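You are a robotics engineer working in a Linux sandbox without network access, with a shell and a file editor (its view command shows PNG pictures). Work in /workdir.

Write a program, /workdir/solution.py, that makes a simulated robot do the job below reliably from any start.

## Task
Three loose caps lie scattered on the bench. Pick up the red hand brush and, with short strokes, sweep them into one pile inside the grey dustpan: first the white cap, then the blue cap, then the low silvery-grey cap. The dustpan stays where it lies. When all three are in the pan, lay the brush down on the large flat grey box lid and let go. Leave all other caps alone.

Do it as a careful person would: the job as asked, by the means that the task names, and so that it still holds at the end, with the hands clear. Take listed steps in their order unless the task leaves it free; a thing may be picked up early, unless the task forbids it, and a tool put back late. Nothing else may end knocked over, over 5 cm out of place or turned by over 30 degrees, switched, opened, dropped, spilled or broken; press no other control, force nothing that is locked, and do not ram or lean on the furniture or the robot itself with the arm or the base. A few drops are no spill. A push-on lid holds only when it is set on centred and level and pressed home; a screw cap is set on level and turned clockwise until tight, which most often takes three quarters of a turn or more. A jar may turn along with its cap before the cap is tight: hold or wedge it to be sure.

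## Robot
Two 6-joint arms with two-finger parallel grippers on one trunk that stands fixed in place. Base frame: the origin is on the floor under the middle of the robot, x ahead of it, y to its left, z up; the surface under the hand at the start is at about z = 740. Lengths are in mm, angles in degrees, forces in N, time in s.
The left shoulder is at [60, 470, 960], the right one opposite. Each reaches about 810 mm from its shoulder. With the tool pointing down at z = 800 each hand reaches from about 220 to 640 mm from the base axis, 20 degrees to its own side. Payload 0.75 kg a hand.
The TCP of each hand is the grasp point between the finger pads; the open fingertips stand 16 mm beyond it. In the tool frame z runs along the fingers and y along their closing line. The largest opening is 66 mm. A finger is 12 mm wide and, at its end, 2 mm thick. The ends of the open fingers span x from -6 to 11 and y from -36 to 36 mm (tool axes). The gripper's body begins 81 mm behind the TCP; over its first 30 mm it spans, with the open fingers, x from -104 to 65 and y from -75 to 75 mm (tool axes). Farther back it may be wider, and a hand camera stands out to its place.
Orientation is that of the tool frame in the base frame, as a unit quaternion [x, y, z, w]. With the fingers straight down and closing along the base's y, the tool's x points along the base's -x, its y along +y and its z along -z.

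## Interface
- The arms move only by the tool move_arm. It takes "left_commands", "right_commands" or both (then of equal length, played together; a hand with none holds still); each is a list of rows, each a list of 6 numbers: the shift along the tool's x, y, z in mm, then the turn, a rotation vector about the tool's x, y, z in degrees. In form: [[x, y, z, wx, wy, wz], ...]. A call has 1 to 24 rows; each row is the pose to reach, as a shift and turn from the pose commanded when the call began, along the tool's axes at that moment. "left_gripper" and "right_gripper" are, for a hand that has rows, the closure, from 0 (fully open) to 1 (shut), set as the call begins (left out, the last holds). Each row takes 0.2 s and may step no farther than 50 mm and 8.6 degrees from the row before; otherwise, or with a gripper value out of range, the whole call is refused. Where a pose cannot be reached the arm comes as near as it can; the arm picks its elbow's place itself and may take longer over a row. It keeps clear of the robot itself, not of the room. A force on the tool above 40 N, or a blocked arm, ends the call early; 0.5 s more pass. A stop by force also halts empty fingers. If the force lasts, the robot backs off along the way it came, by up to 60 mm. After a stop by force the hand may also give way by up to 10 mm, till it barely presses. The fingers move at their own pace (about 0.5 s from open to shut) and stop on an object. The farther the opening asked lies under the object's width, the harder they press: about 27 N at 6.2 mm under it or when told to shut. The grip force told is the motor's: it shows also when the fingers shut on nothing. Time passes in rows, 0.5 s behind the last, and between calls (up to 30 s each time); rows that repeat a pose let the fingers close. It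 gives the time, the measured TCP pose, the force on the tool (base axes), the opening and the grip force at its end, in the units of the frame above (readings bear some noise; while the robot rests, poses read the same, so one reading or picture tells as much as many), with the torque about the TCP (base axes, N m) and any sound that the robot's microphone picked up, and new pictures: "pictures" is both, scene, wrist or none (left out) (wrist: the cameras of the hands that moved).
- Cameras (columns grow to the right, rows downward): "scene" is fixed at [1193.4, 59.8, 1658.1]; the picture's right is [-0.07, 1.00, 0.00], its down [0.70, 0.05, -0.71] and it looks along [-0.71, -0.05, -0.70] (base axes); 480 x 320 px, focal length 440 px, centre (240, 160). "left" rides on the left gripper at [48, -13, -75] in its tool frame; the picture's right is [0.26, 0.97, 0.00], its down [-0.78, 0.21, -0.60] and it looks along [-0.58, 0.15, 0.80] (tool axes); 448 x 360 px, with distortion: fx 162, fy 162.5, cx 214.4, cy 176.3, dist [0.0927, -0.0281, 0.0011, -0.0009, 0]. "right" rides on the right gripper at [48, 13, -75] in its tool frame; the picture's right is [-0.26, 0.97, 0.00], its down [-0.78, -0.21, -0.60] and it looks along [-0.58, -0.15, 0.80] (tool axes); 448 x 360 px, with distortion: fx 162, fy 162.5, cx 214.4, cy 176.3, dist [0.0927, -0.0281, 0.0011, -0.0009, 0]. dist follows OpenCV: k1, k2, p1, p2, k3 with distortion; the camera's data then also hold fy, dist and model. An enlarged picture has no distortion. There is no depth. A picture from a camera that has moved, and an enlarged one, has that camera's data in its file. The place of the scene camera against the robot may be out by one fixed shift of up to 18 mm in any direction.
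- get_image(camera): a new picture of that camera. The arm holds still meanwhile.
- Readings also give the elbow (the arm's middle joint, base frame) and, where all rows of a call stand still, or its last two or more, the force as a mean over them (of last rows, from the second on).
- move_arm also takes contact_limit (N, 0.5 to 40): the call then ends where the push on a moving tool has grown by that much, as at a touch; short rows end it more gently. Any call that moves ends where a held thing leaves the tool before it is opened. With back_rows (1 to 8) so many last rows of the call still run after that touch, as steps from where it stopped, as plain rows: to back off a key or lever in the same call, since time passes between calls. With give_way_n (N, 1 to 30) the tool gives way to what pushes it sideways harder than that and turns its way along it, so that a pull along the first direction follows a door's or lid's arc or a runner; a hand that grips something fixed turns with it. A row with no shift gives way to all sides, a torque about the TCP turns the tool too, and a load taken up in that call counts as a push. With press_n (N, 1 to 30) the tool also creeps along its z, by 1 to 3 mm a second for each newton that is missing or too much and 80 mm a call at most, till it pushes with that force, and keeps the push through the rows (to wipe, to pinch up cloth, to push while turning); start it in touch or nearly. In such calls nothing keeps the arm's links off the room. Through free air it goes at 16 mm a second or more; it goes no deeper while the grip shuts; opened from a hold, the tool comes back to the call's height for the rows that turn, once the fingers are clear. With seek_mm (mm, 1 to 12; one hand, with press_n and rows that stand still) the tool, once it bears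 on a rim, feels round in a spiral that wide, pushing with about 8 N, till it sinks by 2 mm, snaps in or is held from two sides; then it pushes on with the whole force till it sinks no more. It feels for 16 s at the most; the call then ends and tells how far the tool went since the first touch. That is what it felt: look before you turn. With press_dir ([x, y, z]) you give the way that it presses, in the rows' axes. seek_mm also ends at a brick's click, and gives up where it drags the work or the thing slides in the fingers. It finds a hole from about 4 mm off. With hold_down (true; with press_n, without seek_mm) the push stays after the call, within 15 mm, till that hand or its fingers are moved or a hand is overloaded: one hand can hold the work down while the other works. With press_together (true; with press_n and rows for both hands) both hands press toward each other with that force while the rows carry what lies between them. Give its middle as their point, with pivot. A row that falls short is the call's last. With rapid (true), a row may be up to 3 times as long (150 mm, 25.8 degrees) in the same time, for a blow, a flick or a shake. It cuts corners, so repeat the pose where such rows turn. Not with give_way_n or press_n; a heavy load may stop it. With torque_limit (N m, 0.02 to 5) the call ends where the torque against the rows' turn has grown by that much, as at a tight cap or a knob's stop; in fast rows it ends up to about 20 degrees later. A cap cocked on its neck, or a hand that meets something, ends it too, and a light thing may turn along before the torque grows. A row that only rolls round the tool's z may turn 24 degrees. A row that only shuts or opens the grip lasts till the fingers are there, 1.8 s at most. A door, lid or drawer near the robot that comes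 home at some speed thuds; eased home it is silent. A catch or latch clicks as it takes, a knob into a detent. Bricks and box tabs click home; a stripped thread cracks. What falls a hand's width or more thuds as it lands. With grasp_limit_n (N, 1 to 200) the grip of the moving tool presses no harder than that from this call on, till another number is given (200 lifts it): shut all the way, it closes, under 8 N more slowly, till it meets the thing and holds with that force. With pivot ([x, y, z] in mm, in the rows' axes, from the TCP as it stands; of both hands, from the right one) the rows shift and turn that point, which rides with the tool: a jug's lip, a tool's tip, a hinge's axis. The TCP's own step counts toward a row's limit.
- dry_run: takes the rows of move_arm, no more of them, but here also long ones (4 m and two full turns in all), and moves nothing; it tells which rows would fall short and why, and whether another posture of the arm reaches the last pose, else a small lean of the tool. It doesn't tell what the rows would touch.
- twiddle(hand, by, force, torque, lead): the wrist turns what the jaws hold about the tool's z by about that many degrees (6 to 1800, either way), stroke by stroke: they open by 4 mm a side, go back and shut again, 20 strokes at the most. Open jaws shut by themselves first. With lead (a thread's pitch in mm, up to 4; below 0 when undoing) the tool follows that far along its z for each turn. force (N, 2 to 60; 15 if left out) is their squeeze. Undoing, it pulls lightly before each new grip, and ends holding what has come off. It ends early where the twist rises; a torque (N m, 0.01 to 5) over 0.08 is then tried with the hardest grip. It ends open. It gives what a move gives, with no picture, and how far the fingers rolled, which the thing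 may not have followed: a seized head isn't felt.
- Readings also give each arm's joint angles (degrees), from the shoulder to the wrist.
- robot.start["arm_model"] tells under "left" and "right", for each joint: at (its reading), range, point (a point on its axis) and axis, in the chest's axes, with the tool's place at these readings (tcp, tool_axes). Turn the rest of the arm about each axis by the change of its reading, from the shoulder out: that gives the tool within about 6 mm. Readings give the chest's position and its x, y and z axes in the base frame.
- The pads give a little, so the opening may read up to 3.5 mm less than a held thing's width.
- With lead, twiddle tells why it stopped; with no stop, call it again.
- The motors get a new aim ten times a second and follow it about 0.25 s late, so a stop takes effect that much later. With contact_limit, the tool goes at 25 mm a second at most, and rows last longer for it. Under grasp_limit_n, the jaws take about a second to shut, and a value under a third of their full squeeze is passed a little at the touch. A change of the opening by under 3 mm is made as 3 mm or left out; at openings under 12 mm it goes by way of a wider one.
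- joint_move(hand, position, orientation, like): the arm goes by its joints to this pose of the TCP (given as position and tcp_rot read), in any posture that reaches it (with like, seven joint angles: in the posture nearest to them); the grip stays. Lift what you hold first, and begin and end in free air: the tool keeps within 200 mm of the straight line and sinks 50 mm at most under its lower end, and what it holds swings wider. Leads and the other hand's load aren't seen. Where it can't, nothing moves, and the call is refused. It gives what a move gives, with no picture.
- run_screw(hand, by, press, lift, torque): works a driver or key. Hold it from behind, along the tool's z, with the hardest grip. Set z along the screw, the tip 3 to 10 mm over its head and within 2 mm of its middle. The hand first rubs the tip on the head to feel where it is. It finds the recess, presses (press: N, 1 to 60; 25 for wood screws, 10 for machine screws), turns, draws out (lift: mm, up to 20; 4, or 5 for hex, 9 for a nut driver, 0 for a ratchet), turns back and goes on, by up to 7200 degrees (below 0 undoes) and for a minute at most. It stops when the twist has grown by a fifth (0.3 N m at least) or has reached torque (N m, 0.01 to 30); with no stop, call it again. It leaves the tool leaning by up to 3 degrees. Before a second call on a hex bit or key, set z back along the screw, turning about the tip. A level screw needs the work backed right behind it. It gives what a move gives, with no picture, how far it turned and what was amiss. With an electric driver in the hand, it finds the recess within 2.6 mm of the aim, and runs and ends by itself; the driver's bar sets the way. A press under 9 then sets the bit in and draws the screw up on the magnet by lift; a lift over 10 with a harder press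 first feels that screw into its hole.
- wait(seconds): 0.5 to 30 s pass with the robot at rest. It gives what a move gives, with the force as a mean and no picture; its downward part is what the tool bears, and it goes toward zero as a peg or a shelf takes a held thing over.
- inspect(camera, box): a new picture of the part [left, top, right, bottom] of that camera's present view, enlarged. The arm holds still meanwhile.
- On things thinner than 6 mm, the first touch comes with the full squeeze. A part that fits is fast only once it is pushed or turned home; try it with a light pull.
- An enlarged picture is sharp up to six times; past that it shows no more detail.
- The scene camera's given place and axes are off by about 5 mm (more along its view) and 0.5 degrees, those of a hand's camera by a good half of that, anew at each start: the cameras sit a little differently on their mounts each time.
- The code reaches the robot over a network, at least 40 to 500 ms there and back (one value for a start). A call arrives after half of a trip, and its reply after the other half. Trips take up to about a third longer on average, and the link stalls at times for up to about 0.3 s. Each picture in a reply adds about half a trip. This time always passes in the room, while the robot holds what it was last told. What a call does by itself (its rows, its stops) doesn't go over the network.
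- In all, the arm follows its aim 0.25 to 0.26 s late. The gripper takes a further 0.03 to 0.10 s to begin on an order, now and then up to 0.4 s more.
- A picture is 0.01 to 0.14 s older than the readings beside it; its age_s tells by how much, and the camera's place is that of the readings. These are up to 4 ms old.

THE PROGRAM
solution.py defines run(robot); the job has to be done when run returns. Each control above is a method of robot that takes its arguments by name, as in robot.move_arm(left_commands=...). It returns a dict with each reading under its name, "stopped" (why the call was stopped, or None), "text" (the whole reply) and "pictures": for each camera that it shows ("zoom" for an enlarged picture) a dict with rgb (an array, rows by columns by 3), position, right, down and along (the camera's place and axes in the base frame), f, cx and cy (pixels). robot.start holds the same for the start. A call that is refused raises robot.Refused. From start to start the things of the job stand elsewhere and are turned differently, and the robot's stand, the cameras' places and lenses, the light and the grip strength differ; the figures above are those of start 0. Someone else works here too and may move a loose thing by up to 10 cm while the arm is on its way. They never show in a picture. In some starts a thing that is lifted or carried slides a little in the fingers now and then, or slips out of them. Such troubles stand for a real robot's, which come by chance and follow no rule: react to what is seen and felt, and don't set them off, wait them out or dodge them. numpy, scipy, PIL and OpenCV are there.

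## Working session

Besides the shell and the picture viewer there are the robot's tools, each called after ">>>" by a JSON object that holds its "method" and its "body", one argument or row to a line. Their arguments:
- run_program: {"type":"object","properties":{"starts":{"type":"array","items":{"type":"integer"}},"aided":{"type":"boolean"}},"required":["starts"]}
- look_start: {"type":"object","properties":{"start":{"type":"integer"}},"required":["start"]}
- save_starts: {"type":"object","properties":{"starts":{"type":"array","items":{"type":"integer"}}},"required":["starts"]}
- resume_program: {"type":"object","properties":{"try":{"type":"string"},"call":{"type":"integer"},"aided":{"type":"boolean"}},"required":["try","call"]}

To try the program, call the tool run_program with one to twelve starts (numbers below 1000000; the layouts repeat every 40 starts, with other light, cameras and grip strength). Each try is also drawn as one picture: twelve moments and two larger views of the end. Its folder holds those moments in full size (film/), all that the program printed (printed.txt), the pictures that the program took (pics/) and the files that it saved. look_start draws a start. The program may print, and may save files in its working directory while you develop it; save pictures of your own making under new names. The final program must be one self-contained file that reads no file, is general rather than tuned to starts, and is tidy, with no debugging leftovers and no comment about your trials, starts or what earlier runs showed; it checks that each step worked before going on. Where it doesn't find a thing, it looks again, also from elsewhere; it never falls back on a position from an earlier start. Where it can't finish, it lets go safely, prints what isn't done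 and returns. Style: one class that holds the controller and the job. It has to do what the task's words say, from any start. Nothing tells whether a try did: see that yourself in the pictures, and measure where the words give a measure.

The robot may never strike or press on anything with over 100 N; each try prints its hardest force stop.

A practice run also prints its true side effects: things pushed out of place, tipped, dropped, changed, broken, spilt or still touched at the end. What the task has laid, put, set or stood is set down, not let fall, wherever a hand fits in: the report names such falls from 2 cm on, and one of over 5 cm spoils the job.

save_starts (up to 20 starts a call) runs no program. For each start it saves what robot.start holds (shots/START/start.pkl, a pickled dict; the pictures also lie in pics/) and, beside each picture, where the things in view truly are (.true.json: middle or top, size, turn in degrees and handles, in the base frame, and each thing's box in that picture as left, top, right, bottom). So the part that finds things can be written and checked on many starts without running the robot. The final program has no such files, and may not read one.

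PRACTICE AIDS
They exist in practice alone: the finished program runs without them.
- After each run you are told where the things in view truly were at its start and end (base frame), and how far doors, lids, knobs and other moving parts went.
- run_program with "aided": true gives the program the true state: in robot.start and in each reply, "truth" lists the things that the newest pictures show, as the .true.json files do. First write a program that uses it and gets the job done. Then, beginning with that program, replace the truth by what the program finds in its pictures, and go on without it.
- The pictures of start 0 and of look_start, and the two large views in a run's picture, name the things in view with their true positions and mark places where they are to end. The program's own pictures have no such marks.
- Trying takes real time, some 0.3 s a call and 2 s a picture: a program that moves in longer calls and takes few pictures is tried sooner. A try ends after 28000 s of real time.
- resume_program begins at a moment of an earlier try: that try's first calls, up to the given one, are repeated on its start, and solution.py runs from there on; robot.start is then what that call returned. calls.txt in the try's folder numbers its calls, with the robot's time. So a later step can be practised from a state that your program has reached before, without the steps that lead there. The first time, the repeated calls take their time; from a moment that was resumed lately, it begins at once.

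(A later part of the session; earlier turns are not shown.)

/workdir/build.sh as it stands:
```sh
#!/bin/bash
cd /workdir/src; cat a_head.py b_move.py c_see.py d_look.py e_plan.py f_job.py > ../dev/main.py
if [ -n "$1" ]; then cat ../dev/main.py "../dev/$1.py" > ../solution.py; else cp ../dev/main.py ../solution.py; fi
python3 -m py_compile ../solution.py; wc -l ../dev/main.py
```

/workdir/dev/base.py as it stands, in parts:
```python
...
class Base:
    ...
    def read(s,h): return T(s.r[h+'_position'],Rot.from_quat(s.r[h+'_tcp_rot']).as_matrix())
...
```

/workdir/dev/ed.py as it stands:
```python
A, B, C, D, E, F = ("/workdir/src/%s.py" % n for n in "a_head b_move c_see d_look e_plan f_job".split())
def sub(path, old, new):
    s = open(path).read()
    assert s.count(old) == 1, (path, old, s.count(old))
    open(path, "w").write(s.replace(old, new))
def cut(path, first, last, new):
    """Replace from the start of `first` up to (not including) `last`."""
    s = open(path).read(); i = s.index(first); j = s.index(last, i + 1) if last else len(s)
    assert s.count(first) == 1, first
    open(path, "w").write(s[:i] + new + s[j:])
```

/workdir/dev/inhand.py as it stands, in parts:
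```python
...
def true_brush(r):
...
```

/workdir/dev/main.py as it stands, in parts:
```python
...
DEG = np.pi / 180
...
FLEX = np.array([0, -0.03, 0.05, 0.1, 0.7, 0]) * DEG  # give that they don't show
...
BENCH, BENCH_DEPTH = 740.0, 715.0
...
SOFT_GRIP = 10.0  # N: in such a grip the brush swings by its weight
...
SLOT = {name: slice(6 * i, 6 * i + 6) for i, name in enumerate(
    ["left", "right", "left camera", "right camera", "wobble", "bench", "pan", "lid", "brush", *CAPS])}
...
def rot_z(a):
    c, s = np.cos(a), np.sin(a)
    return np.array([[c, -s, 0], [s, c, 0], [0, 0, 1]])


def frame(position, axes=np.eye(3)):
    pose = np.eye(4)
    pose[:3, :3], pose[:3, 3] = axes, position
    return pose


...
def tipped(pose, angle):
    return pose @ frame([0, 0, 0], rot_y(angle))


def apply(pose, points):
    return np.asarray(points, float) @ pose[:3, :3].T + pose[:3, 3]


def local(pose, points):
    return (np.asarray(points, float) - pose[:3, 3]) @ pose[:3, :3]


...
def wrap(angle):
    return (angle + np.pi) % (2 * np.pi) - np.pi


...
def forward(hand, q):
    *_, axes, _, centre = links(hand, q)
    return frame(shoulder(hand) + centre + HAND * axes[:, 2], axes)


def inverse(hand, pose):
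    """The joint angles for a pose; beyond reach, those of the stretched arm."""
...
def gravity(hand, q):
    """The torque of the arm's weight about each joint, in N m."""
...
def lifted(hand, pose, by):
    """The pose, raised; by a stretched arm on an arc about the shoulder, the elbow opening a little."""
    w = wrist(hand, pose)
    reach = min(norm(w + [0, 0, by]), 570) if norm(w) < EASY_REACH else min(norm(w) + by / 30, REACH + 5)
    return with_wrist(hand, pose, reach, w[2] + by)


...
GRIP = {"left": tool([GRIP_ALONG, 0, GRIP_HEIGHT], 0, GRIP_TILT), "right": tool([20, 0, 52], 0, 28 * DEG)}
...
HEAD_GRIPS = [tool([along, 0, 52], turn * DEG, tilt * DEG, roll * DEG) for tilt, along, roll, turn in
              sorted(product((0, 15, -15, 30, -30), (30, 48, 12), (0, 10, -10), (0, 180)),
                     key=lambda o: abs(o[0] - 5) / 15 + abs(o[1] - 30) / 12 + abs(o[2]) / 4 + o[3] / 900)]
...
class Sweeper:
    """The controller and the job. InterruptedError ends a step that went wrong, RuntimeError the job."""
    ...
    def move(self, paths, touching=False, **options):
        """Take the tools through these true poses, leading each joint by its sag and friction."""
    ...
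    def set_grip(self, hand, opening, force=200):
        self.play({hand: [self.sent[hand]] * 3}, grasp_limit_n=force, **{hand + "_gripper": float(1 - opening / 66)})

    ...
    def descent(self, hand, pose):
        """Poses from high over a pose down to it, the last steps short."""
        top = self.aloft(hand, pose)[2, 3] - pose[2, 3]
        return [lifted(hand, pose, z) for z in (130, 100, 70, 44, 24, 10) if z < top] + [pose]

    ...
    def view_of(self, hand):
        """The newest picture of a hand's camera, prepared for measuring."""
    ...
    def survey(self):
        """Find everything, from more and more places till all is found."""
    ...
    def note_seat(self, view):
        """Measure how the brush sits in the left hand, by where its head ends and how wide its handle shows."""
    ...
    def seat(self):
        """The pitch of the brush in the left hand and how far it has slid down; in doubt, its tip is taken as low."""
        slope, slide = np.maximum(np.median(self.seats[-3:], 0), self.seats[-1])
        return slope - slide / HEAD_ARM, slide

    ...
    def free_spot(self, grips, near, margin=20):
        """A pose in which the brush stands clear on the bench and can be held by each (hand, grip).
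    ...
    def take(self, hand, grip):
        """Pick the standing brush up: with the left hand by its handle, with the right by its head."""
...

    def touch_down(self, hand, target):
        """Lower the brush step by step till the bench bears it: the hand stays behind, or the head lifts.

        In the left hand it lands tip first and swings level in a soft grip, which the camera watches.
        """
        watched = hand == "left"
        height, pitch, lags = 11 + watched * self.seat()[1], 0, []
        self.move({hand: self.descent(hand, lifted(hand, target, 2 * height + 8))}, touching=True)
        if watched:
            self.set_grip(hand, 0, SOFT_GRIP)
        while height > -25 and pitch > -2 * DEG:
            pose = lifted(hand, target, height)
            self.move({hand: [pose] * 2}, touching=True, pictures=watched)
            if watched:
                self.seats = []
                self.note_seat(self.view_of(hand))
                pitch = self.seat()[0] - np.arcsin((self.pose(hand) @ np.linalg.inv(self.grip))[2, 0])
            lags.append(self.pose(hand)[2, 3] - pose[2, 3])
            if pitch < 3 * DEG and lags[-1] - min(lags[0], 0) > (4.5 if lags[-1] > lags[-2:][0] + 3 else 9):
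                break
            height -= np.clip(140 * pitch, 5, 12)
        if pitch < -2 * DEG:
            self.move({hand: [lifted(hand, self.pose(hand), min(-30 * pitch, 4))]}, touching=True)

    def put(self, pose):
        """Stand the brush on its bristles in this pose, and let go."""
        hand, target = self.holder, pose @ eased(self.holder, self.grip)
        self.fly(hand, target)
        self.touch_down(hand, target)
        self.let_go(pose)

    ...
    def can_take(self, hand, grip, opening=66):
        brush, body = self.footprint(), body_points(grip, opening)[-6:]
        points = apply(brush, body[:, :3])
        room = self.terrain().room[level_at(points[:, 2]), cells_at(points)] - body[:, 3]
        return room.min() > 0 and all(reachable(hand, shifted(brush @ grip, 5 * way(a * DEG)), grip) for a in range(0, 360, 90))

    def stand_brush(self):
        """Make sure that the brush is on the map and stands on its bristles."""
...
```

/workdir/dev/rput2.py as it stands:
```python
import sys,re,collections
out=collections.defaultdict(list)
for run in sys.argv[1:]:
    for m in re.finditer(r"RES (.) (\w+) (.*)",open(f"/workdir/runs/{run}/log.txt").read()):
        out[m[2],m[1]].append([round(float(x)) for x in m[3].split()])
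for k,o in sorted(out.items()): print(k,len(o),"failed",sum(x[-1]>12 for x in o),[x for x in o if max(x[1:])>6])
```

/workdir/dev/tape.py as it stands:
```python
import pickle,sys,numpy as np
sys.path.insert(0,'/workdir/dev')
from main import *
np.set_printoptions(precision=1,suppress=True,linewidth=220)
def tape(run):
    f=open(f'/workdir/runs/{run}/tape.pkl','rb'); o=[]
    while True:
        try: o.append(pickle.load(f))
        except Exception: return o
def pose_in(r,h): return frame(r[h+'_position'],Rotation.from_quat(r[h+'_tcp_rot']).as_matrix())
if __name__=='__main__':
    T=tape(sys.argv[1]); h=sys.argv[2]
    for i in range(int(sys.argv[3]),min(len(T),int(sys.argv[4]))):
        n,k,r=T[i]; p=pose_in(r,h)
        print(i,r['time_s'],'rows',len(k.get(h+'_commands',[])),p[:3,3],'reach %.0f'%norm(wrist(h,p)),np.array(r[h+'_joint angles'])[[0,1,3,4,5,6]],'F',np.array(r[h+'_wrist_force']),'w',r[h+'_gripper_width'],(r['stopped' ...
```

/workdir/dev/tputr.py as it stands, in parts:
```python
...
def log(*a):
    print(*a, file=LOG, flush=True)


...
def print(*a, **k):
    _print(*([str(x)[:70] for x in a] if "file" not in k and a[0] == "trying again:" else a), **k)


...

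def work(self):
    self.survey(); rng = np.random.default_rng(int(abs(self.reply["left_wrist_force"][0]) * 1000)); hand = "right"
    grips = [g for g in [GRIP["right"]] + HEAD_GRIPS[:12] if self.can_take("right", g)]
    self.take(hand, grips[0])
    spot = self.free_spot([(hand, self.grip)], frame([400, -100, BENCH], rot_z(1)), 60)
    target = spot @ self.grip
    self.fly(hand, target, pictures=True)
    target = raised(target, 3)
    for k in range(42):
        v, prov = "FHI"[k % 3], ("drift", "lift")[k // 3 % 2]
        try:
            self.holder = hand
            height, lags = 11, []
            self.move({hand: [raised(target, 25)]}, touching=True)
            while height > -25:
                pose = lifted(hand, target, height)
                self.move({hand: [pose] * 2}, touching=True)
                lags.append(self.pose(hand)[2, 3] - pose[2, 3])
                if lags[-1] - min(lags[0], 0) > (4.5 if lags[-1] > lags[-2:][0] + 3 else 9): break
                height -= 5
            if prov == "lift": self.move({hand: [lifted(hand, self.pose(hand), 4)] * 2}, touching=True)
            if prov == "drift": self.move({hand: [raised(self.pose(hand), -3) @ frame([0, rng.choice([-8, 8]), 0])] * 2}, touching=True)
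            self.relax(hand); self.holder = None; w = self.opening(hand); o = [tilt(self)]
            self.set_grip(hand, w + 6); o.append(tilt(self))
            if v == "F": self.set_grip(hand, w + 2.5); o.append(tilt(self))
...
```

>>> {"method": "run_program", "body": {
  "starts": [157,294,280,289],
  "aided": true
}}

```text
start 157: the program ran to its end; ended at 75 s after 31 calls; force stops 0; side effects: none; picture: runs/060_start157/film.png
truly, at the start (base frame, mm): hand brush middle [289.0, -409.0, 779.0], turned 80.0 degrees; ribbed cap middle [619.0, -124.0, 753.0], turned -173.0 degrees; dustpan middle [526.0, 182.0, 772.0], turned 44.0 degrees; ribbed cap middle [402.0, -101.0, 753.0], turned -125.0 degrees; short-shot cap middle [263.0, -11.0, 748.0], turned -112.0 degrees; packing box lid middle [548.0, -408.0, 749.0], turned -90.0 degrees
truly, at the end (base frame, mm): hand brush middle [505.0, -162.0, 764.0], turned 63.0 degrees; ribbed cap middle [619.0, -124.0, 753.0], turned -173.0 degrees; dustpan middle [526.0, 182.0, 772.0], turned 44.0 degrees; ribbed cap middle [402.0, -101.0, 753.0], turned -125.0 degrees; short-shot cap middle [263.0, -11.0, 748.0], turned -112.0 degrees; packing box lid middle [548.0, -408.0, 749.0], turned -90.0 degrees; mould cleaner spray can middle [850.0, -295.0, 829.0], turned 175.0 degrees; spare wear plate middle [780.0, -420.0, 751.0], turned -90.0 degrees; mould cleaner spray button middle [850.0, -295.0, 929.0], slid to -0.0 (shut 0.0, open 3.0)
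truly, parts that move: mould cleaner spray button slides from 0 (shut) to 3 (open) mm: -0 at the start, -0 to -0 on the way, -0 at the end
calls 31 swept 0 laid False wall 63

start 294: the program ran to its end; ended at 224 s after 149 calls; force stops 0; side effects: none; picture: runs/060_start294/film.png
truly, at the start (base frame, mm): hand brush middle [468.0, -232.0, 779.0], turned 86.0 degrees; ribbed cap middle [704.0, 195.0, 753.0], turned -164.0 degrees; dustpan middle [620.0, 456.0, 772.0], turned 171.0 degrees; ribbed cap middle [450.0, 160.0, 753.0], turned -90.0 degrees; short-shot cap middle [271.0, 232.0, 748.0], turned -119.0 degrees; packing box lid middle [640.0, -140.0, 749.0], turned -90.0 degrees
truly, at the end (base frame, mm): hand brush middle [360.0, -98.0, 758.0], turned 70.0 degrees; ribbed cap middle [704.0, 195.0, 753.0], turned -164.0 degrees; dustpan middle [620.0, 456.0, 772.0], turned 171.0 degrees; ribbed cap middle [450.0, 160.0, 753.0], turned -90.0 degrees; short-shot cap middle [271.0, 232.0, 748.0], turned -119.0 degrees; packing box lid middle [640.0, -140.0, 749.0], turned -90.0 degrees
truly, parts that move: right bench drawer slides from 0 (shut) to 360 (open) mm: 0 at the start, 0 to 0 on the way, 0 at the end; mould release spray button slides from 0 (shut) to 3 (open) mm: -0 at the start, -0 to -0 on the way, -0 at the end
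calls 149 swept 0 laid False wall 156

start 280: the program ran to its end; ended at 196 s after 127 calls; force stops 0; side effects: none; picture: runs/060_start280/film.png
truly, at the start (base frame, mm): hand brush middle [350.0, -351.0, 779.0], turned -46.0 degrees; ribbed cap middle [607.0, -54.0, 753.0], turned -121.0 degrees; dustpan middle [494.0, 318.0, 772.0], turned -87.0 degrees; ribbed cap middle [436.0, -46.0, 753.0], turned 19.0 degrees; short-shot cap middle [331.0, 56.0, 748.0], turned 116.0 degrees; packing box lid middle [620.0, -324.0, 749.0], turned 85.0 degrees; left bench drawer middle [383.0, 100.0, 616.0], slid to 0.0 (shut 0.0, open 360.0)
truly, at the end (base frame, mm): hand brush middle [390.0, -274.0, 758.0], turned 46.0 degrees; ribbed cap middle [607.0, -54.0, 753.0], turned -121.0 degrees; dustpan middle [494.0, 318.0, 772.0], turned -87.0 degrees; ribbed cap middle [436.0, -46.0, 753.0], turned 19.0 degrees; short-shot cap middle [331.0, 56.0, 748.0], turned 116.0 degrees; packing box lid middle [620.0, -324.0, 749.0], turned 85.0 degrees
truly, parts that move: left bench drawer slides from 0 (shut) to 360 (open) mm: 0 at the start, 0 to 0 on the way, 0 at the end; right bench drawer slides from 0 (shut) to 360 (open) mm: 0 at the start, 0 to 0 on the way, 0 at the end
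calls 127 swept 0 laid False wall 140

start 289: the program ran to its end; ended at 70 s after 28 calls; force stops 0; side effects: hand brush is still touched; picture: runs/060_start289/film.png
truly, at the start (base frame, mm): hand brush middle [307.0, -247.0, 779.0], turned 63.0 degrees; ribbed cap middle [596.0, -68.0, 753.0], turned -67.0 degrees; dustpan middle [627.0, 233.0, 772.0], turned 171.0 degrees; ribbed cap middle [411.0, -36.0, 753.0], turned -29.0 degrees; short-shot cap middle [246.0, 30.0, 748.0], turned -53.0 degrees; packing box lid middle [590.0, -340.0, 749.0], turned -90.0 degrees; left bench drawer middle [333.0, 100.0, 616.0], slid to 0.0 (shut 0.0, open 360.0)
truly, at the end (base frame, mm): hand brush middle [360.0, -265.0, 758.0], turned 69.0 degrees; ribbed cap middle [596.0, -68.0, 753.0], turned -67.0 degrees; dustpan middle [627.0, 233.0, 772.0], turned 171.0 degrees; ribbed cap middle [411.0, -36.0, 753.0], turned -29.0 degrees; short-shot cap middle [246.0, 30.0, 748.0], turned -53.0 degrees; packing box lid middle [590.0, -340.0, 749.0], turned -90.0 degrees; right bench drawer middle [333.0, -450.0, 616.0], slid to 0.0 (shut 0.0, open 360.0); left bench drawer middle [333.0, 100.0, 616.0], slid to 0.0 (shut 0.0, open 360.0); spare wear plate middle [780.0, -370.0, 751.0], turned -90.0 degrees
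truly, parts that move: left bench drawer slides from 0 (shut) to 360 (open) mm: 0 at the start, 0 to 0 on the way, 0 at the end; mould cleaner spray button slides from 0 (shut) to 3 (open) mm: -0 at the start, -0 to -0 on the way, -0 at the end; right bench drawer slides from 0 (shut) to 360 (open) mm: 0 at the start, 0 to 0 on the way, 0 at the end
calls 28 swept 0 laid False wall 61
```

```bash
cd /workdir/dev; python3 rput2.py $(cd ../runs; ls -d 060*)
```

```text
('drift', 'F') 6 failed 1 [[3, 10, 9, 25]]
('drift', 'H') 4 failed 1 [[1, 3, 11, 22]]
('drift', 'I') 3 failed 0 []
('lift', 'F') 3 failed 1 [[1, 7, 3, 0], [1, 90, 90, 90]]
('lift', 'H') 2 failed 0 [[1, 11, 4, 0]]
('lift', 'I') 2 failed 0 []
```

```bash
cd /workdir/dev; export OMP_NUM_THREADS=1; cat > rput3.py <<'EOF'
from inhand import *
for run in sys.argv[1:]:
    T=tape(run)
    for i in range(2,len(T)-3):
        if T[i-1][2].get("holder")=="right" and T[i][2].get("holder") is None and T[i][1].get("right_gripper",0)>0.3:
            k=i-2
            while len(T[k][1].get("right_commands",[]))<=4 and i-k<12: k-=1
            o=[]; P=[pose_in(T[j][2],"right") for j in range(k+1,i)]; t=[true_brush(T[j][2]) for j in range(k+1,i+1)]
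            if None in t or len(P)<3: continue
            for j,p,b in list(zip(range(k+1,i),P,t))[-5:]:
                low=apply(b[0],[(-24,0,0),(136,0,0)])[:,2].min()-t[-1][0][2,3]
                o.append(f"{low:2.0f}/F{T[j][2]['right_wrist_force'][2]:3.0f}/y{local(P[-1],p[:3,3])[1]:2.0f}")
            print(run[:3],run[9:].ljust(3),"  ".join(o).rjust(70),"-> p%.0f r%.0f"%(t[-2][1][1]/DEG,wrap(t[-1][1][2])/DEG))
EOF
python3 rput3.py $(cd ../runs; ls -d 056* 057*)
```

```text
056 280         7/F  4/y-4   2/F  3/y-3   0/F  6/y-2   0/F 13/y-0   0/F -1/y 0 -> p-0 r-1
056 280         0/F  3/y 4  -0/F  1/y 6   0/F  4/y 1  -0/F 11/y 0   0/F  1/y 0 -> p-0 r0
056 281         7/F  3/y-5   2/F  3/y-3   0/F 10/y-3   0/F 14/y-0   0/F  1/y 0 -> p0 r0
056 281         5/F  3/y-2  -0/F  3/y-4   0/F  1/y-2  -0/F  6/y 1   0/F  2/y 0 -> p0 r-0
056 282         5/F  4/y-4   2/F  3/y-2   0/F  8/y-1   0/F 17/y 0  -1/F -3/y 0 -> p0 r0
056 285                      3/F  4/y-4  -1/F  4/y-1  -1/F  8/y-0  -1/F -1/y 0 -> p-2 r-0
056 285         9/F  4/y 2   2/F  3/y 2   0/F  7/y 2   0/F 12/y 0  -0/F  4/y 0 -> p-0 r1
056 286         5/F  3/y-5  -0/F  1/y-5  -0/F 11/y-3  -0/F 14/y-1  -0/F -2/y 0 -> p0 r-2
056 286         8/F  4/y 5   2/F  2/y 5  -0/F  3/y 3  -0/F 12/y 0  -0/F  2/y 0 -> p-0 r2
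056 287         7/F  4/y-5   1/F  3/y-4  -0/F  5/y-2  -0/F 18/y-0  -0/F -0/y 0 -> p0 r1
056 287         6/F  3/y 3   1/F  3/y 4   0/F  6/y 2   0/F 12/y 0  -0/F  0/y 0 -> p0 r-0
056 288         8/F  5/y-4   4/F  3/y-2  -0/F 12/y-4  -0/F 14/y-0   0/F -1/y 0 -> p-0 r-1
056 288         7/F  2/y 4   3/F  2/y 3  -0/F  4/y 2   0/F 13/y-0   0/F -1/y 0 -> p0 r1
056 289                      3/F  3/y 0  -2/F  3/y-0  -0/F  9/y 0   0/F -2/y 0 -> p0 r0
056 289         5/F  1/y 4   1/F  1/y 3  -0/F  4/y 4  -0/F  5/y 1  -0/F -2/y 0 -> p0 r2
056 291         8/F  4/y-2   4/F  2/y-1  -0/F  6/y-1   0/F 16/y-0   0/F  2/y 0 -> p0 r0
056 291                      1/F  5/y 3   0/F  4/y 3   0/F  9/y-0   0/F -0/y 0 -> p0 r0
056 292         9/F  3/y-0   3/F  4/y-1  -0/F  3/y-1  -0/F 13/y 0  -0/F -1/y 0 -> p0 r-0
056 292         9/F  1/y 2   3/F  2/y 1   0/F  6/y 1  -0/F 10/y-1   0/F -2/y 0 -> p0 r0
056 293         4/F  4/y-4   0/F  4/y-4  -2/F 10/y-2  -0/F 16/y-0  -0/F -0/y 0 -> p0 r-2
056 293         7/F  4/y 5   3/F  2/y 3  -0/F  5/y 3  -0/F  9/y-0  -0/F -2/y 0 -> p0 r2
056 294         5/F  2/y-6   1/F  2/y-4  -0/F 10/y-6  -0/F 12/y-0  -0/F -2/y 0 -> p-0 r-9
056 294                      6/F  3/y 1  -1/F  3/y 2   1/F  2/y 0   0/F -2/y 0 -> p0 r-0
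057 117                      3/F  3/y-1  -0/F  5/y-1  -1/F  7/y 0  -1/F -3/y 0 -> p-2 r-2
057 117        10/F  4/y 4   4/F  5/y 4  -0/F  6/y 3   0/F  6/y 0   0/F -1/y 0 -> p-0 r0
057 157                      2/F  3/y 1  -1/F  4/y 0  -1/F  8/y 0  -1/F -3/y 0 -> p-2 r-9
057 44          7/F  5/y-0   3/F  2/y 0  -3/F  5/y-1  -2/F 10/y 0  -0/F -2/y 0 -> p-1 r0
057 84          7/F  4/y-1   2/F  5/y-1  -0/F  7/y-1  -0/F 15/y 0  -0/F -1/y 0 -> p0 r0
057 84                       1/F  6/y 3  -0/F 11/y 2   0/F 14/y 0   0/F  2/y 0 -> p-0 r0
```

```bash
cd /workdir; cat > /tmp/e.py <<'EOF'
import sys; sys.path.insert(0,'/workdir/dev')
from ed import *
cut(F,"    def touch_down(self, hand, target):","    def put(self, pose):",'''    def touch_down(self, hand, target):
        """Lower the brush step by step, in a soft grip that lets it swing level, till the bench bears it.

        The hand then stays behind. The right hand also feels the push; the left one's camera sees the head lift.
        """
        watched = hand == "left"
        height, pitch, lags, forces = 11 + watched * self.seat()[1], 0, [], []
        self.move({hand: self.descent(hand, lifted(hand, target, 2 * height + 8))}, touching=True)
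        self.set_grip(hand, 0, SOFT_GRIP)
        while height > -25 and pitch > -2 * DEG:
            pose = lifted(hand, target, height)
            self.move({hand: [pose] * 2}, touching=True, pictures=watched)
            if watched:
                self.seats = []
                self.note_seat(self.view_of(hand))
                pitch = self.seat()[0] - np.arcsin((self.pose(hand) @ np.linalg.inv(self.grip))[2, 0])
            lags.append(self.pose(hand)[2, 3] - pose[2, 3])
            forces.append(self.reply[hand + "_wrist_force"][2])
            if pitch < 3 * DEG and lags[-1] - min(lags[0], 0) > (4.5 if lags[-1] > lags[-2:][0] + 3 else 9):
                break
            if not watched and forces[-1] > max(np.median(forces), 2) + 5:
                break
            height -= np.clip(140 * pitch, 5, 12)
        if pitch < -2 * DEG:
            self.move({hand: [lifted(hand, self.pose(hand), min(-30 * pitch, 4))]}, touching=True)

''')
s=open("/workdir/dev/dbg.py").read()
s+='''

def work(self):
    self.survey(); rng = np.random.default_rng(int(abs(self.reply["left_wrist_force"][0]) * 1000))
    def cycle(k):
        if not self.holder:
            self.stand_brush()
            grips = [g for g in [GRIP["right"]] * 4 + HEAD_GRIPS[:12] if self.can_take("right", g)]
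            self.take("right", grips[rng.integers(len(grips))])
            self.grip = tipped(self.grip, rng.choice([0, 0, 4.5, -4.5]) * DEG)
        near = frame([rng.uniform(300, 480), rng.uniform(-200, 0), BENCH], rot_z(rng.uniform(-0.5, 2)))
        self.put(self.free_spot([("right", self.grip)], near))
    for k in range(14):
        try: cycle(k)
        except InterruptedError as e: print("trying again:", e)
Sweeper.work = work
'''
open("/workdir/dev/tputr.py","w").write(s)
EOF
python3 /tmp/e.py; ./build.sh tputr
```

```text
1695 ../dev/main.py
```

>>> {"method": "run_program", "body": {
  "starts": [157,294,117,286,289,293],
  "aided": true
}}

```text
start 157: the program ran to its end; ended at 515 s after 241 calls; force stops 0; side effects: none; picture: runs/061_start157/film.png
truly, at the start (base frame, mm): hand brush middle [289.0, -409.0, 779.0], turned 80.0 degrees; ribbed cap middle [619.0, -124.0, 753.0], turned -173.0 degrees; dustpan middle [526.0, 182.0, 772.0], turned 44.0 degrees; ribbed cap middle [402.0, -101.0, 753.0], turned -125.0 degrees; short-shot cap middle [263.0, -11.0, 748.0], turned -112.0 degrees; packing box lid middle [548.0, -408.0, 749.0], turned -90.0 degrees
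truly, at the end (base frame, mm): hand brush middle [517.0, -144.0, 779.0], turned 89.0 degrees; ribbed cap middle [619.0, -124.0, 753.0], turned -173.0 degrees; dustpan middle [526.0, 182.0, 772.0], turned 44.0 degrees; ribbed cap middle [402.0, -101.0, 753.0], turned -125.0 degrees; short-shot cap middle [263.0, -11.0, 748.0], turned -112.0 degrees; packing box lid middle [548.0, -408.0, 749.0], turned -90.0 degrees; mould cleaner spray can middle [850.0, -295.0, 829.0], turned 175.0 degrees; mould cleaner spray button middle [850.0, -295.0, 929.0], slid to -0.0 (shut 0.0, open 3.0); spare wear plate middle [780.0, -420.0, 751.0], turned -90.0 degrees
truly, parts that move: mould cleaner spray button slides from 0 (shut) to 3 (open) mm: -0 at the start, -0 to -0 on the way, -0 at the end; left bench drawer slides from 0 (shut) to 360 (open) mm: 0 at the start, 0 to 0 on the way, 0 at the end
calls 241 swept 0 laid False wall 265

start 294: the program ran to its end; ended at 193 s after 93 calls; force stops 0; side effects: none; picture: runs/061_start294/film.png
truly, at the start (base frame, mm): hand brush middle [468.0, -232.0, 779.0], turned 86.0 degrees; ribbed cap middle [704.0, 195.0, 753.0], turned -164.0 degrees; dustpan middle [620.0, 456.0, 772.0], turned 171.0 degrees; ribbed cap middle [450.0, 160.0, 753.0], turned -90.0 degrees; short-shot cap middle [271.0, 232.0, 748.0], turned -119.0 degrees; packing box lid middle [640.0, -140.0, 749.0], turned -90.0 degrees
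truly, at the end (base frame, mm): hand brush middle [461.0, -81.0, 760.0], turned 103.0 degrees; ribbed cap middle [704.0, 195.0, 753.0], turned -164.0 degrees; dustpan middle [620.0, 456.0, 772.0], turned 171.0 degrees; ribbed cap middle [450.0, 160.0, 753.0], turned -90.0 degrees; short-shot cap middle [271.0, 232.0, 748.0], turned -119.0 degrees; packing box lid middle [640.0, -140.0, 749.0], turned -90.0 degrees; spare wear plate middle [830.0, -170.0, 751.0], turned -90.0 degrees; mould cleaner spray button middle [900.0, -45.0, 929.0], slid to -0.0 (shut 0.0, open 3.0)
truly, parts that move: right bench drawer slides from 0 (shut) to 360 (open) mm: 0 at the start, 0 to 0 on the way, 0 at the end; left bench drawer slides from 0 (shut) to 360 (open) mm: 0 at the start, 0 to 0 on the way, 0 at the end; mould cleaner spray button slides from 0 (shut) to 3 (open) mm: -0 at the start, -0 to -0 on the way, -0 at the end
trying again: the brush isn't where it was
CRASH ['  File "solution.py", line 1514, in turn_over', '    raise RuntimeError("no hand reaches the toppled brush")', 'RuntimeError: no hand reaches the toppled brush']
calls 93 swept 0 laid False wall 159

start 117: the program ran to its end; ended at 570 s after 233 calls; force stops 0; side effects: none; picture: runs/061_start117/film.png
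truly, at the start (base frame, mm): hand brush middle [289.0, -409.0, 779.0], turned 80.0 degrees; ribbed cap middle [619.0, -124.0, 753.0], turned -173.0 degrees; dustpan middle [526.0, 182.0, 772.0], turned 44.0 degrees; ribbed cap middle [402.0, -101.0, 753.0], turned -125.0 degrees; short-shot cap middle [263.0, -11.0, 748.0], turned -112.0 degrees; packing box lid middle [548.0, -408.0, 749.0], turned -90.0 degrees
truly, at the end (base frame, mm): hand brush middle [514.0, -61.0, 779.0], turned 29.0 degrees; ribbed cap middle [619.0, -124.0, 753.0], turned -173.0 degrees; dustpan middle [526.0, 182.0, 772.0], turned 44.0 degrees; ribbed cap middle [402.0, -101.0, 753.0], turned -125.0 degrees; short-shot cap middle [263.0, -11.0, 748.0], turned -112.0 degrees; packing box lid middle [548.0, -408.0, 749.0], turned -90.0 degrees; mould cleaner spray can middle [850.0, -295.0, 829.0], turned 175.0 degrees; mould cleaner spray button middle [850.0, -295.0, 929.0], slid to -0.0 (shut 0.0, open 3.0)
truly, parts that move: mould cleaner spray button slides from 0 (shut) to 3 (open) mm: -0 at the start, -0 to -0 on the way, -0 at the end
calls 233 swept 0 laid False wall 273

start 286: the program ran to its end; ended at 494 s after 244 calls; force stops 0; side effects: none; picture: runs/061_start286/film.png
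truly, at the start (base frame, mm): hand brush middle [322.0, -199.0, 779.0], turned 41.0 degrees; ribbed cap middle [607.0, 80.0, 753.0], turned -39.0 degrees; dustpan middle [538.0, 385.0, 772.0], turned -23.0 degrees; ribbed cap middle [462.0, 77.0, 753.0], turned -147.0 degrees; short-shot cap middle [256.0, 123.0, 748.0], turned -10.0 degrees; packing box lid middle [597.0, -276.0, 749.0], turned -81.0 degrees; left bench drawer middle [383.0, 200.0, 616.0], slid to 0.0 (shut 0.0, open 360.0)
truly, at the end (base frame, mm): hand brush middle [361.0, -205.0, 779.0], turned -77.0 degrees; ribbed cap middle [607.0, 80.0, 753.0], turned -39.0 degrees; dustpan middle [538.0, 385.0, 772.0], turned -23.0 degrees; ribbed cap middle [462.0, 77.0, 753.0], turned -147.0 degrees; short-shot cap middle [256.0, 123.0, 748.0], turned -10.0 degrees; packing box lid middle [597.0, -276.0, 749.0], turned -81.0 degrees; marker pen middle [540.0, -600.0, 749.0], turned -70.0 degrees
truly, parts that move: left bench drawer slides from 0 (shut) to 360 (open) mm: 0 at the start, 0 to 0 on the way, 0 at the end; right bench drawer slides from 0 (shut) to 360 (open) mm: 0 at the start, 0 to 0 on the way, 0 at the end; mould cleaner spray button slides from 0 (shut) to 3 (open) mm: -0 at the start, -0 to -0 on the way, -0 at the end
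calls 244 swept 0 laid False wall 265

start 289: the program ran to its end; ended at 488 s after 241 calls; force stops 0; side effects: none; picture: runs/061_start289/film.png
truly, at the start (base frame, mm): hand brush middle [307.0, -247.0, 779.0], turned 63.0 degrees; ribbed cap middle [596.0, -68.0, 753.0], turned -67.0 degrees; dustpan middle [627.0, 233.0, 772.0], turned 171.0 degrees; ribbed cap middle [411.0, -36.0, 753.0], turned -29.0 degrees; short-shot cap middle [246.0, 30.0, 748.0], turned -53.0 degrees; packing box lid middle [590.0, -340.0, 749.0], turned -90.0 degrees; left bench drawer middle [333.0, 100.0, 616.0], slid to 0.0 (shut 0.0, open 360.0)
truly, at the end (base frame, mm): hand brush middle [322.0, -103.0, 779.0], turned -59.0 degrees; ribbed cap middle [596.0, -68.0, 753.0], turned -67.0 degrees; dustpan middle [627.0, 233.0, 772.0], turned 171.0 degrees; ribbed cap middle [411.0, -36.0, 753.0], turned -29.0 degrees; short-shot cap middle [246.0, 30.0, 748.0], turned -53.0 degrees; packing box lid middle [590.0, -340.0, 749.0], turned -90.0 degrees; left bench drawer middle [333.0, 100.0, 616.0], slid to 0.0 (shut 0.0, open 360.0); right bench drawer middle [333.0, -450.0, 616.0], slid to 0.0 (shut 0.0, open 360.0)
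truly, parts that move: left bench drawer slides from 0 (shut) to 360 (open) mm: 0 at the start, 0 to 0 on the way, 0 at the end; mould cleaner spray button slides from 0 (shut) to 3 (open) mm: -0 at the start, -0 to -0 on the way, -0 at the end; right bench drawer slides from 0 (shut) to 360 (open) mm: 0 at the start, 0 to 0 on the way, 0 at the end
calls 241 swept 0 laid False wall 263

start 293: the program ran to its end; ended at 261 s after 142 calls; force stops 0; side effects: none; picture: runs/061_start293/film.png
truly, at the start (base frame, mm): hand brush middle [305.0, -335.0, 779.0], turned 44.0 degrees; ribbed cap middle [558.0, -62.0, 753.0], turned 141.0 degrees; dustpan middle [657.0, 264.0, 772.0], turned 101.0 degrees; ribbed cap middle [381.0, 7.0, 753.0], turned -102.0 degrees; short-shot cap middle [278.0, 104.0, 748.0], turned -67.0 degrees; packing box lid middle [565.0, -340.0, 749.0], turned -90.0 degrees
truly, at the end (base frame, mm): hand brush middle [481.0, 1.0, 779.0], turned 44.0 degrees; ribbed cap middle [558.0, -62.0, 753.0], turned 141.0 degrees; dustpan middle [657.0, 264.0, 772.0], turned 101.0 degrees; ribbed cap middle [381.0, 7.0, 753.0], turned -102.0 degrees; short-shot cap middle [278.0, 104.0, 748.0], turned -67.0 degrees; packing box lid middle [565.0, -340.0, 749.0], turned -90.0 degrees; mould cleaner spray can middle [850.0, -195.0, 829.0], turned 175.0 degrees; mould cleaner spray button middle [850.0, -195.0, 929.0], slid to -0.0 (shut 0.0, open 3.0)
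truly, parts that move: right bench drawer slides from 0 (shut) to 360 (open) mm: 0 at the start, 0 to 0 on the way, 0 at the end; mould cleaner spray button slides from 0 (shut) to 3 (open) mm: -0 at the start, -0 to -0 on the way, -0 at the end
CRASH ['  File "numpy/random/_generator.pyx", line 677, in numpy.random._generator.Generator.integers', '  File "numpy/random/_bounded_integers.pyx", line 1334, in numpy.random._bounded_integers._rand_int64', 'ValueError: high <= 0']
calls 142 swept 0 laid False wall 181
```

```bash
cd /workdir/dev; export OMP_NUM_THREADS=1; python3 rput3.py $(cd ../runs; ls -d 061*) > /tmp/r.txt; wc -l /tmp/r.txt; grep -v "p-\?[01] r-\?[012]$" /tmp/r.txt; echo; awk '{print $(NF-5), $(NF-4)}' /tmp/r.txt | head -0; grep -c . /tmp/r.txt
```

```text
64 /tmp/r.txt
061 289         3/F  4/y 2  -1/F  3/y 4  -0/F  8/y 2   0/F 12/y 0  -0/F -1/y 0 -> p0 r-3
061 289         8/F  3/y 5   3/F  3/y 4  -0/F  5/y 3  -0/F 12/y 0  -0/F -2/y 0 -> p-0 r3
061 289         6/F  3/y 6   1/F  2/y 5  -0/F  7/y 5  -0/F  9/y 0  -0/F  1/y 0 -> p-0 r4
061 293         8/F  4/y-1   3/F  5/y-1  -0/F  7/y-0   0/F 11/y-0   1/F -3/y 0 -> p-0 r-4
061 294        -1/F  4/y 3   0/F  2/y 0   1/F  2/y 0   0/F  9/y 0   0/F -2/y 0 -> p0 r4
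061 294         3/F  3/y-4   0/F  2/y-3  -1/F  7/y-1  -1/F 10/y 1   1/F -2/y 0 -> p-0 r12

64
```

```bash
cd /workdir/dev; export OMP_NUM_THREADS=1; grep -v track_caps ../runs/061_start294/log.txt | cut -c1-130 | tail -42 | head -32; python3 inhand.py 061_start294 right 76 90; grep "061 294" /tmp/r.txt
```

```text
[13 48s] take right w 35.5 seat 0/0
[24 64s] put brush[360 -60]/60/r0/z0 e[-5  3]/1.0
[25 68s] look right {'pan': None, 'bench': None, 'lid': True}
[25 68s] check_brush right True brush[359 -59]/59/r0/z1 e[-6  4]/-0.4
[29 76s] take right w 35.5 seat 0/0
[39 93s] put brush[360 -20]/-60/r0/z0 e[-4 12]/0.0
[41 101s] look right {'pan': True, 'bench': None, 'lid': True}
[41 101s] check_brush right True brush[361 -24]/-63/r0/z-2 e[-3  8]/-2.8
[45 110s] take right w 34.2 seat 0/0
[57 127s] put brush[ 360 -120]/-60/r0/z0 e[-7  5]/1.0
[58 130s] look right {'pan': None, 'bench': True, 'lid': True}
[58 130s] check_brush right True brush[ 364 -125]/-61/r0/z-1 e[-3  0]/-0.1
[62 137s] take right w 35.6 seat 0/0
[72 150s] put brush[360 -40]/-60/r0/z0 e[-2 -1]/0.0
[73 153s] look right {'pan': True, 'bench': True, 'lid': True}
[73 153s] check_brush right True brush[359 -36]/-61/r0/z2 e[-3  3]/-1.2
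[77 161s] take right w 34.6 seat 0/0
[90 184s] put brush[420 -80]/105/r0/z0 e[-41   1]/2.0
[91 189s] look right {'pan': True, 'bench': None, 'lid': True}
[91 189s] check_brush right False brush[420 -80]/105/r0/z0 e[-41   1]/2.0
[91 189s] take raised the brush isn't where it was
[92 191s] look right {'pan': True, 'bench': None, 'lid': True}
[93 193s] look right {'pan': None, 'bench': None, 'lid': True}
[93 193s] search_brush [(102, 90), (-17, -90), (-13, 180)]
[93 193s] find_brush brush[419 -94]/107/r90/z21 e[-42 -13]/4.2
Traceback (most recent call last):
  File "solution.py", line 1808, in run
    s.work()
    ~~~~~~^^
  File "solution.py", line 1825, in work
    try: cycle(k)
         ~~~~~^^^
76 159s brush [358.9 -40.  740.1] pitch roll [-0.   3.1] | in hand ypr [-178.7   55.5    4.9] grip at [29.8  1.8 50.8] w 34.6 
77 161s brush [353.  -47.2 850.1] pitch roll [0.8 3.8] | in hand ypr [-178.8   55.4    5.2] grip at [30.5  2.3 50.9] w 34.6 
78 167s brush [374.5 -90.7 850.1] pitch roll [1.4 3.9] | in hand ypr [-178.9   56.1    4.9] grip at [34.1 -4.4 50.8] w 34.6 
79 169s brush [412.8 -99.3 848.1] pitch roll [1.  3.6] | in hand ypr [-179.1   56.     4.5] grip at [37.4 -1.1 50.8] w 34.6 
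80 171s brush [413.5 -94.8 771.2] pitch roll [1.2 5.6] | in hand ypr [179.   55.7   4.6] grip at [38.8 -0.1 51.4] w 34.5 
81 172s brush [412.5 -94.8 769.2] pitch roll [1.2 5.6] | in hand ypr [179.   55.9   4.3] grip at [38.4 -0.2 51. ] w 34.7 
82 173s brush [417.  -91.5 753.1] pitch roll [1.  4.9] | in hand ypr [179.2  55.7   4. ] grip at [38.6 -0.7 50.8] w 34.7 
83 174s brush [415.4 -93.8 746.2] pitch roll [1.2 5.8] | in hand ypr [179.3  55.7   4.7] grip at [38.8 -0.7 50.5] w 34.7 
84 176s brush [416.9 -92.4 743.2] pitch roll [0.9 5. ] | in hand ypr [179.8  55.5   4.5] grip at [39.2 -1.4 50.8] w 34.7 
85 177s brush [418.8 -90.8 740.1] pitch roll [0.  4.8] | in hand ypr [179.   54.9   4.1] grip at [38.6 -0.5 51.1] w 34.7 
86 178s brush [418.4 -91.2 740.3] pitch roll [-0.   6.9] | in hand ypr [179.6  55.4   7.2] grip at [39.3 -1.  50.4] w 34.4 
87 179s brush [417.9 -91.3 741.4] pitch roll [-0.   7.8] | in hand ypr [178.9  55.3   7.1] grip at [38.5 -0.2 49.6] w 34.3 
88 180s brush [416.2 -92.1 740.8] pitch roll [ 0.  11.9] | in hand ypr [179.9  55.4  12.2] grip at [39.  1. 51.] w 39.3 
89 182s brush [417.6 -92.6 741.9] pitch roll [-0.2 25.9] | in hand ypr [-178.4   55.3   27.5] grip at [40.  12.9 48.4] w 66.0 
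061 294         0/F  4/y-2  -0/F  3/y-1   1/F  3/y 1   0/F 10/y 0   0/F -1/y 0 -> p0 r-0
061 294        23/F  1/y 0   5/F  2/y-0   1/F  2/y 1  -0/F  9/y 1  -0/F -0/y 0 -> p-0 r-0
061 294        -1/F  4/y 3   0/F  2/y 0   1/F  2/y 0   0/F  9/y 0   0/F -2/y 0 -> p0 r4
061 294        11/F -0/y 5  -0/F  5/y 5   0/F 12/y 2   0/F 12/y-0   0/F -2/y 0 -> p-0 r-0
061 294         3/F  3/y-4   0/F  2/y-3  -1/F  7/y-1  -1/F 10/y 1   1/F -2/y 0 -> p-0 r12
```

View /workdir/runs/061_start294/film.png

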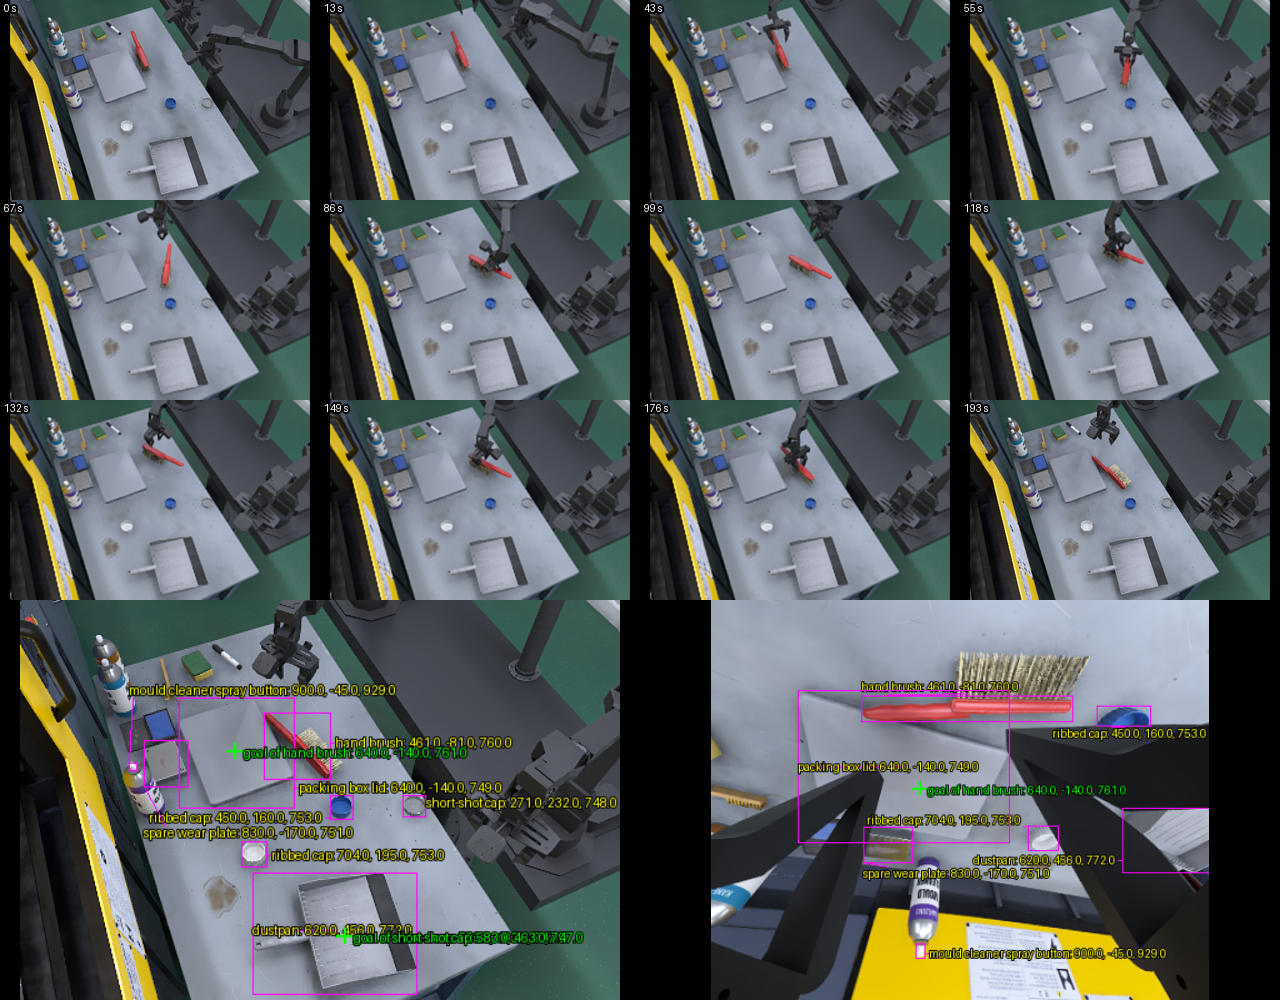

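```bash
cd /workdir/dev; export OMP_NUM_THREADS=1; cat > rgrip.py <<'EOF'
from inhand import *
import re
o=[]
for run in sys.argv[1:]:
    T=tape(run)
    for m in re.finditer(r"^\[(\d+) \d+s\] take right",open(f"/workdir/runs/{run}/log.txt").read(),re.M):
        i=int(m[1]); r=T[i-1][2]; t=true_brush(r)
        if t is None: continue
        q=inverse("right",pose_in(r,"right")); p=forward("right",q+T[i][2]["state"][SLOT["right"]]+FLEX*gravity("right",q))
        b=true_brush(T[i][2]); q=inverse("right",pose_in(T[i][2],"right")); p2=forward("right",q+T[i][2]["state"][SLOT["right"]]+FLEX*gravity("right",q))
        o.append((p[2,3]-740,r["right_gripper_width"],abs(np.arcsin(b[0][:3,2]@p2[:3,1]))/DEG,np.arccos(-p[2,2])/DEG))
o=np.array(o)
for lo in range(46,62,2):
    s=o[(o[:,0]>=lo)&(o[:,0]<lo+2)]
    if len(s): print("z",lo,len(s),"w",np.percentile(s[:,1],[0,10,50,100]),"roll",np.percentile(s[:,2],[50,90,100]))
for lo,hi in ((30,34),(34,34.8),(34.8,35.2),(35.2,35.7),(35.7,36.2),(36.2,40)):
    s=o[(o[:,1]>=lo)&(o[:,1]<hi)]
    if len(s): print("w",lo,len(s),"z",np.percentile(s[:,0],[0,50,100]),"roll",np.percentile(s[:,2],[50,90,100]),"tilt",np.percentile(s[:,3],[0,50,100]))
EOF
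python3 rgrip.py $(cd ../runs; ls -d 053* 056* 057* 058* 061*)
```

```text
z 50 14 w [32.6 32.6 33.7 34.8] roll [0.9 3.5 4.1]
z 52 89 w [33.  33.3 34.  35.8] roll [0.5 1.9 4. ]
z 54 82 w [33.6 33.7 35.5 35.8] roll [0.5 1.4 4.3]
z 56 3 w [34.2 34.5 35.5 35.6] roll [1.1 1.3 1.4]
w 30 57 z [50.3 53.3 55.1] roll [0.5 2.1 4. ] tilt [ 0.   0.3 30. ]
w 34 29 z [50.4 53.  56.2] roll [0.6 1.6 4.3] tilt [ 0.1  0.4 30. ]
w 34.8 8 z [51.8 53.8 55.1] roll [1.2 2.3 3.6] tilt [ 0.2  7.7 15.4]
w 35.2 85 z [52.5 54.2 56.6] roll [0.4 1.4 4. ] tilt [ 0.1 27.9 30.3]
w 35.7 9 z [53.1 54.5 55.6] roll [0.4 1.8 2.5] tilt [ 0.1  0.4 28.2]
```

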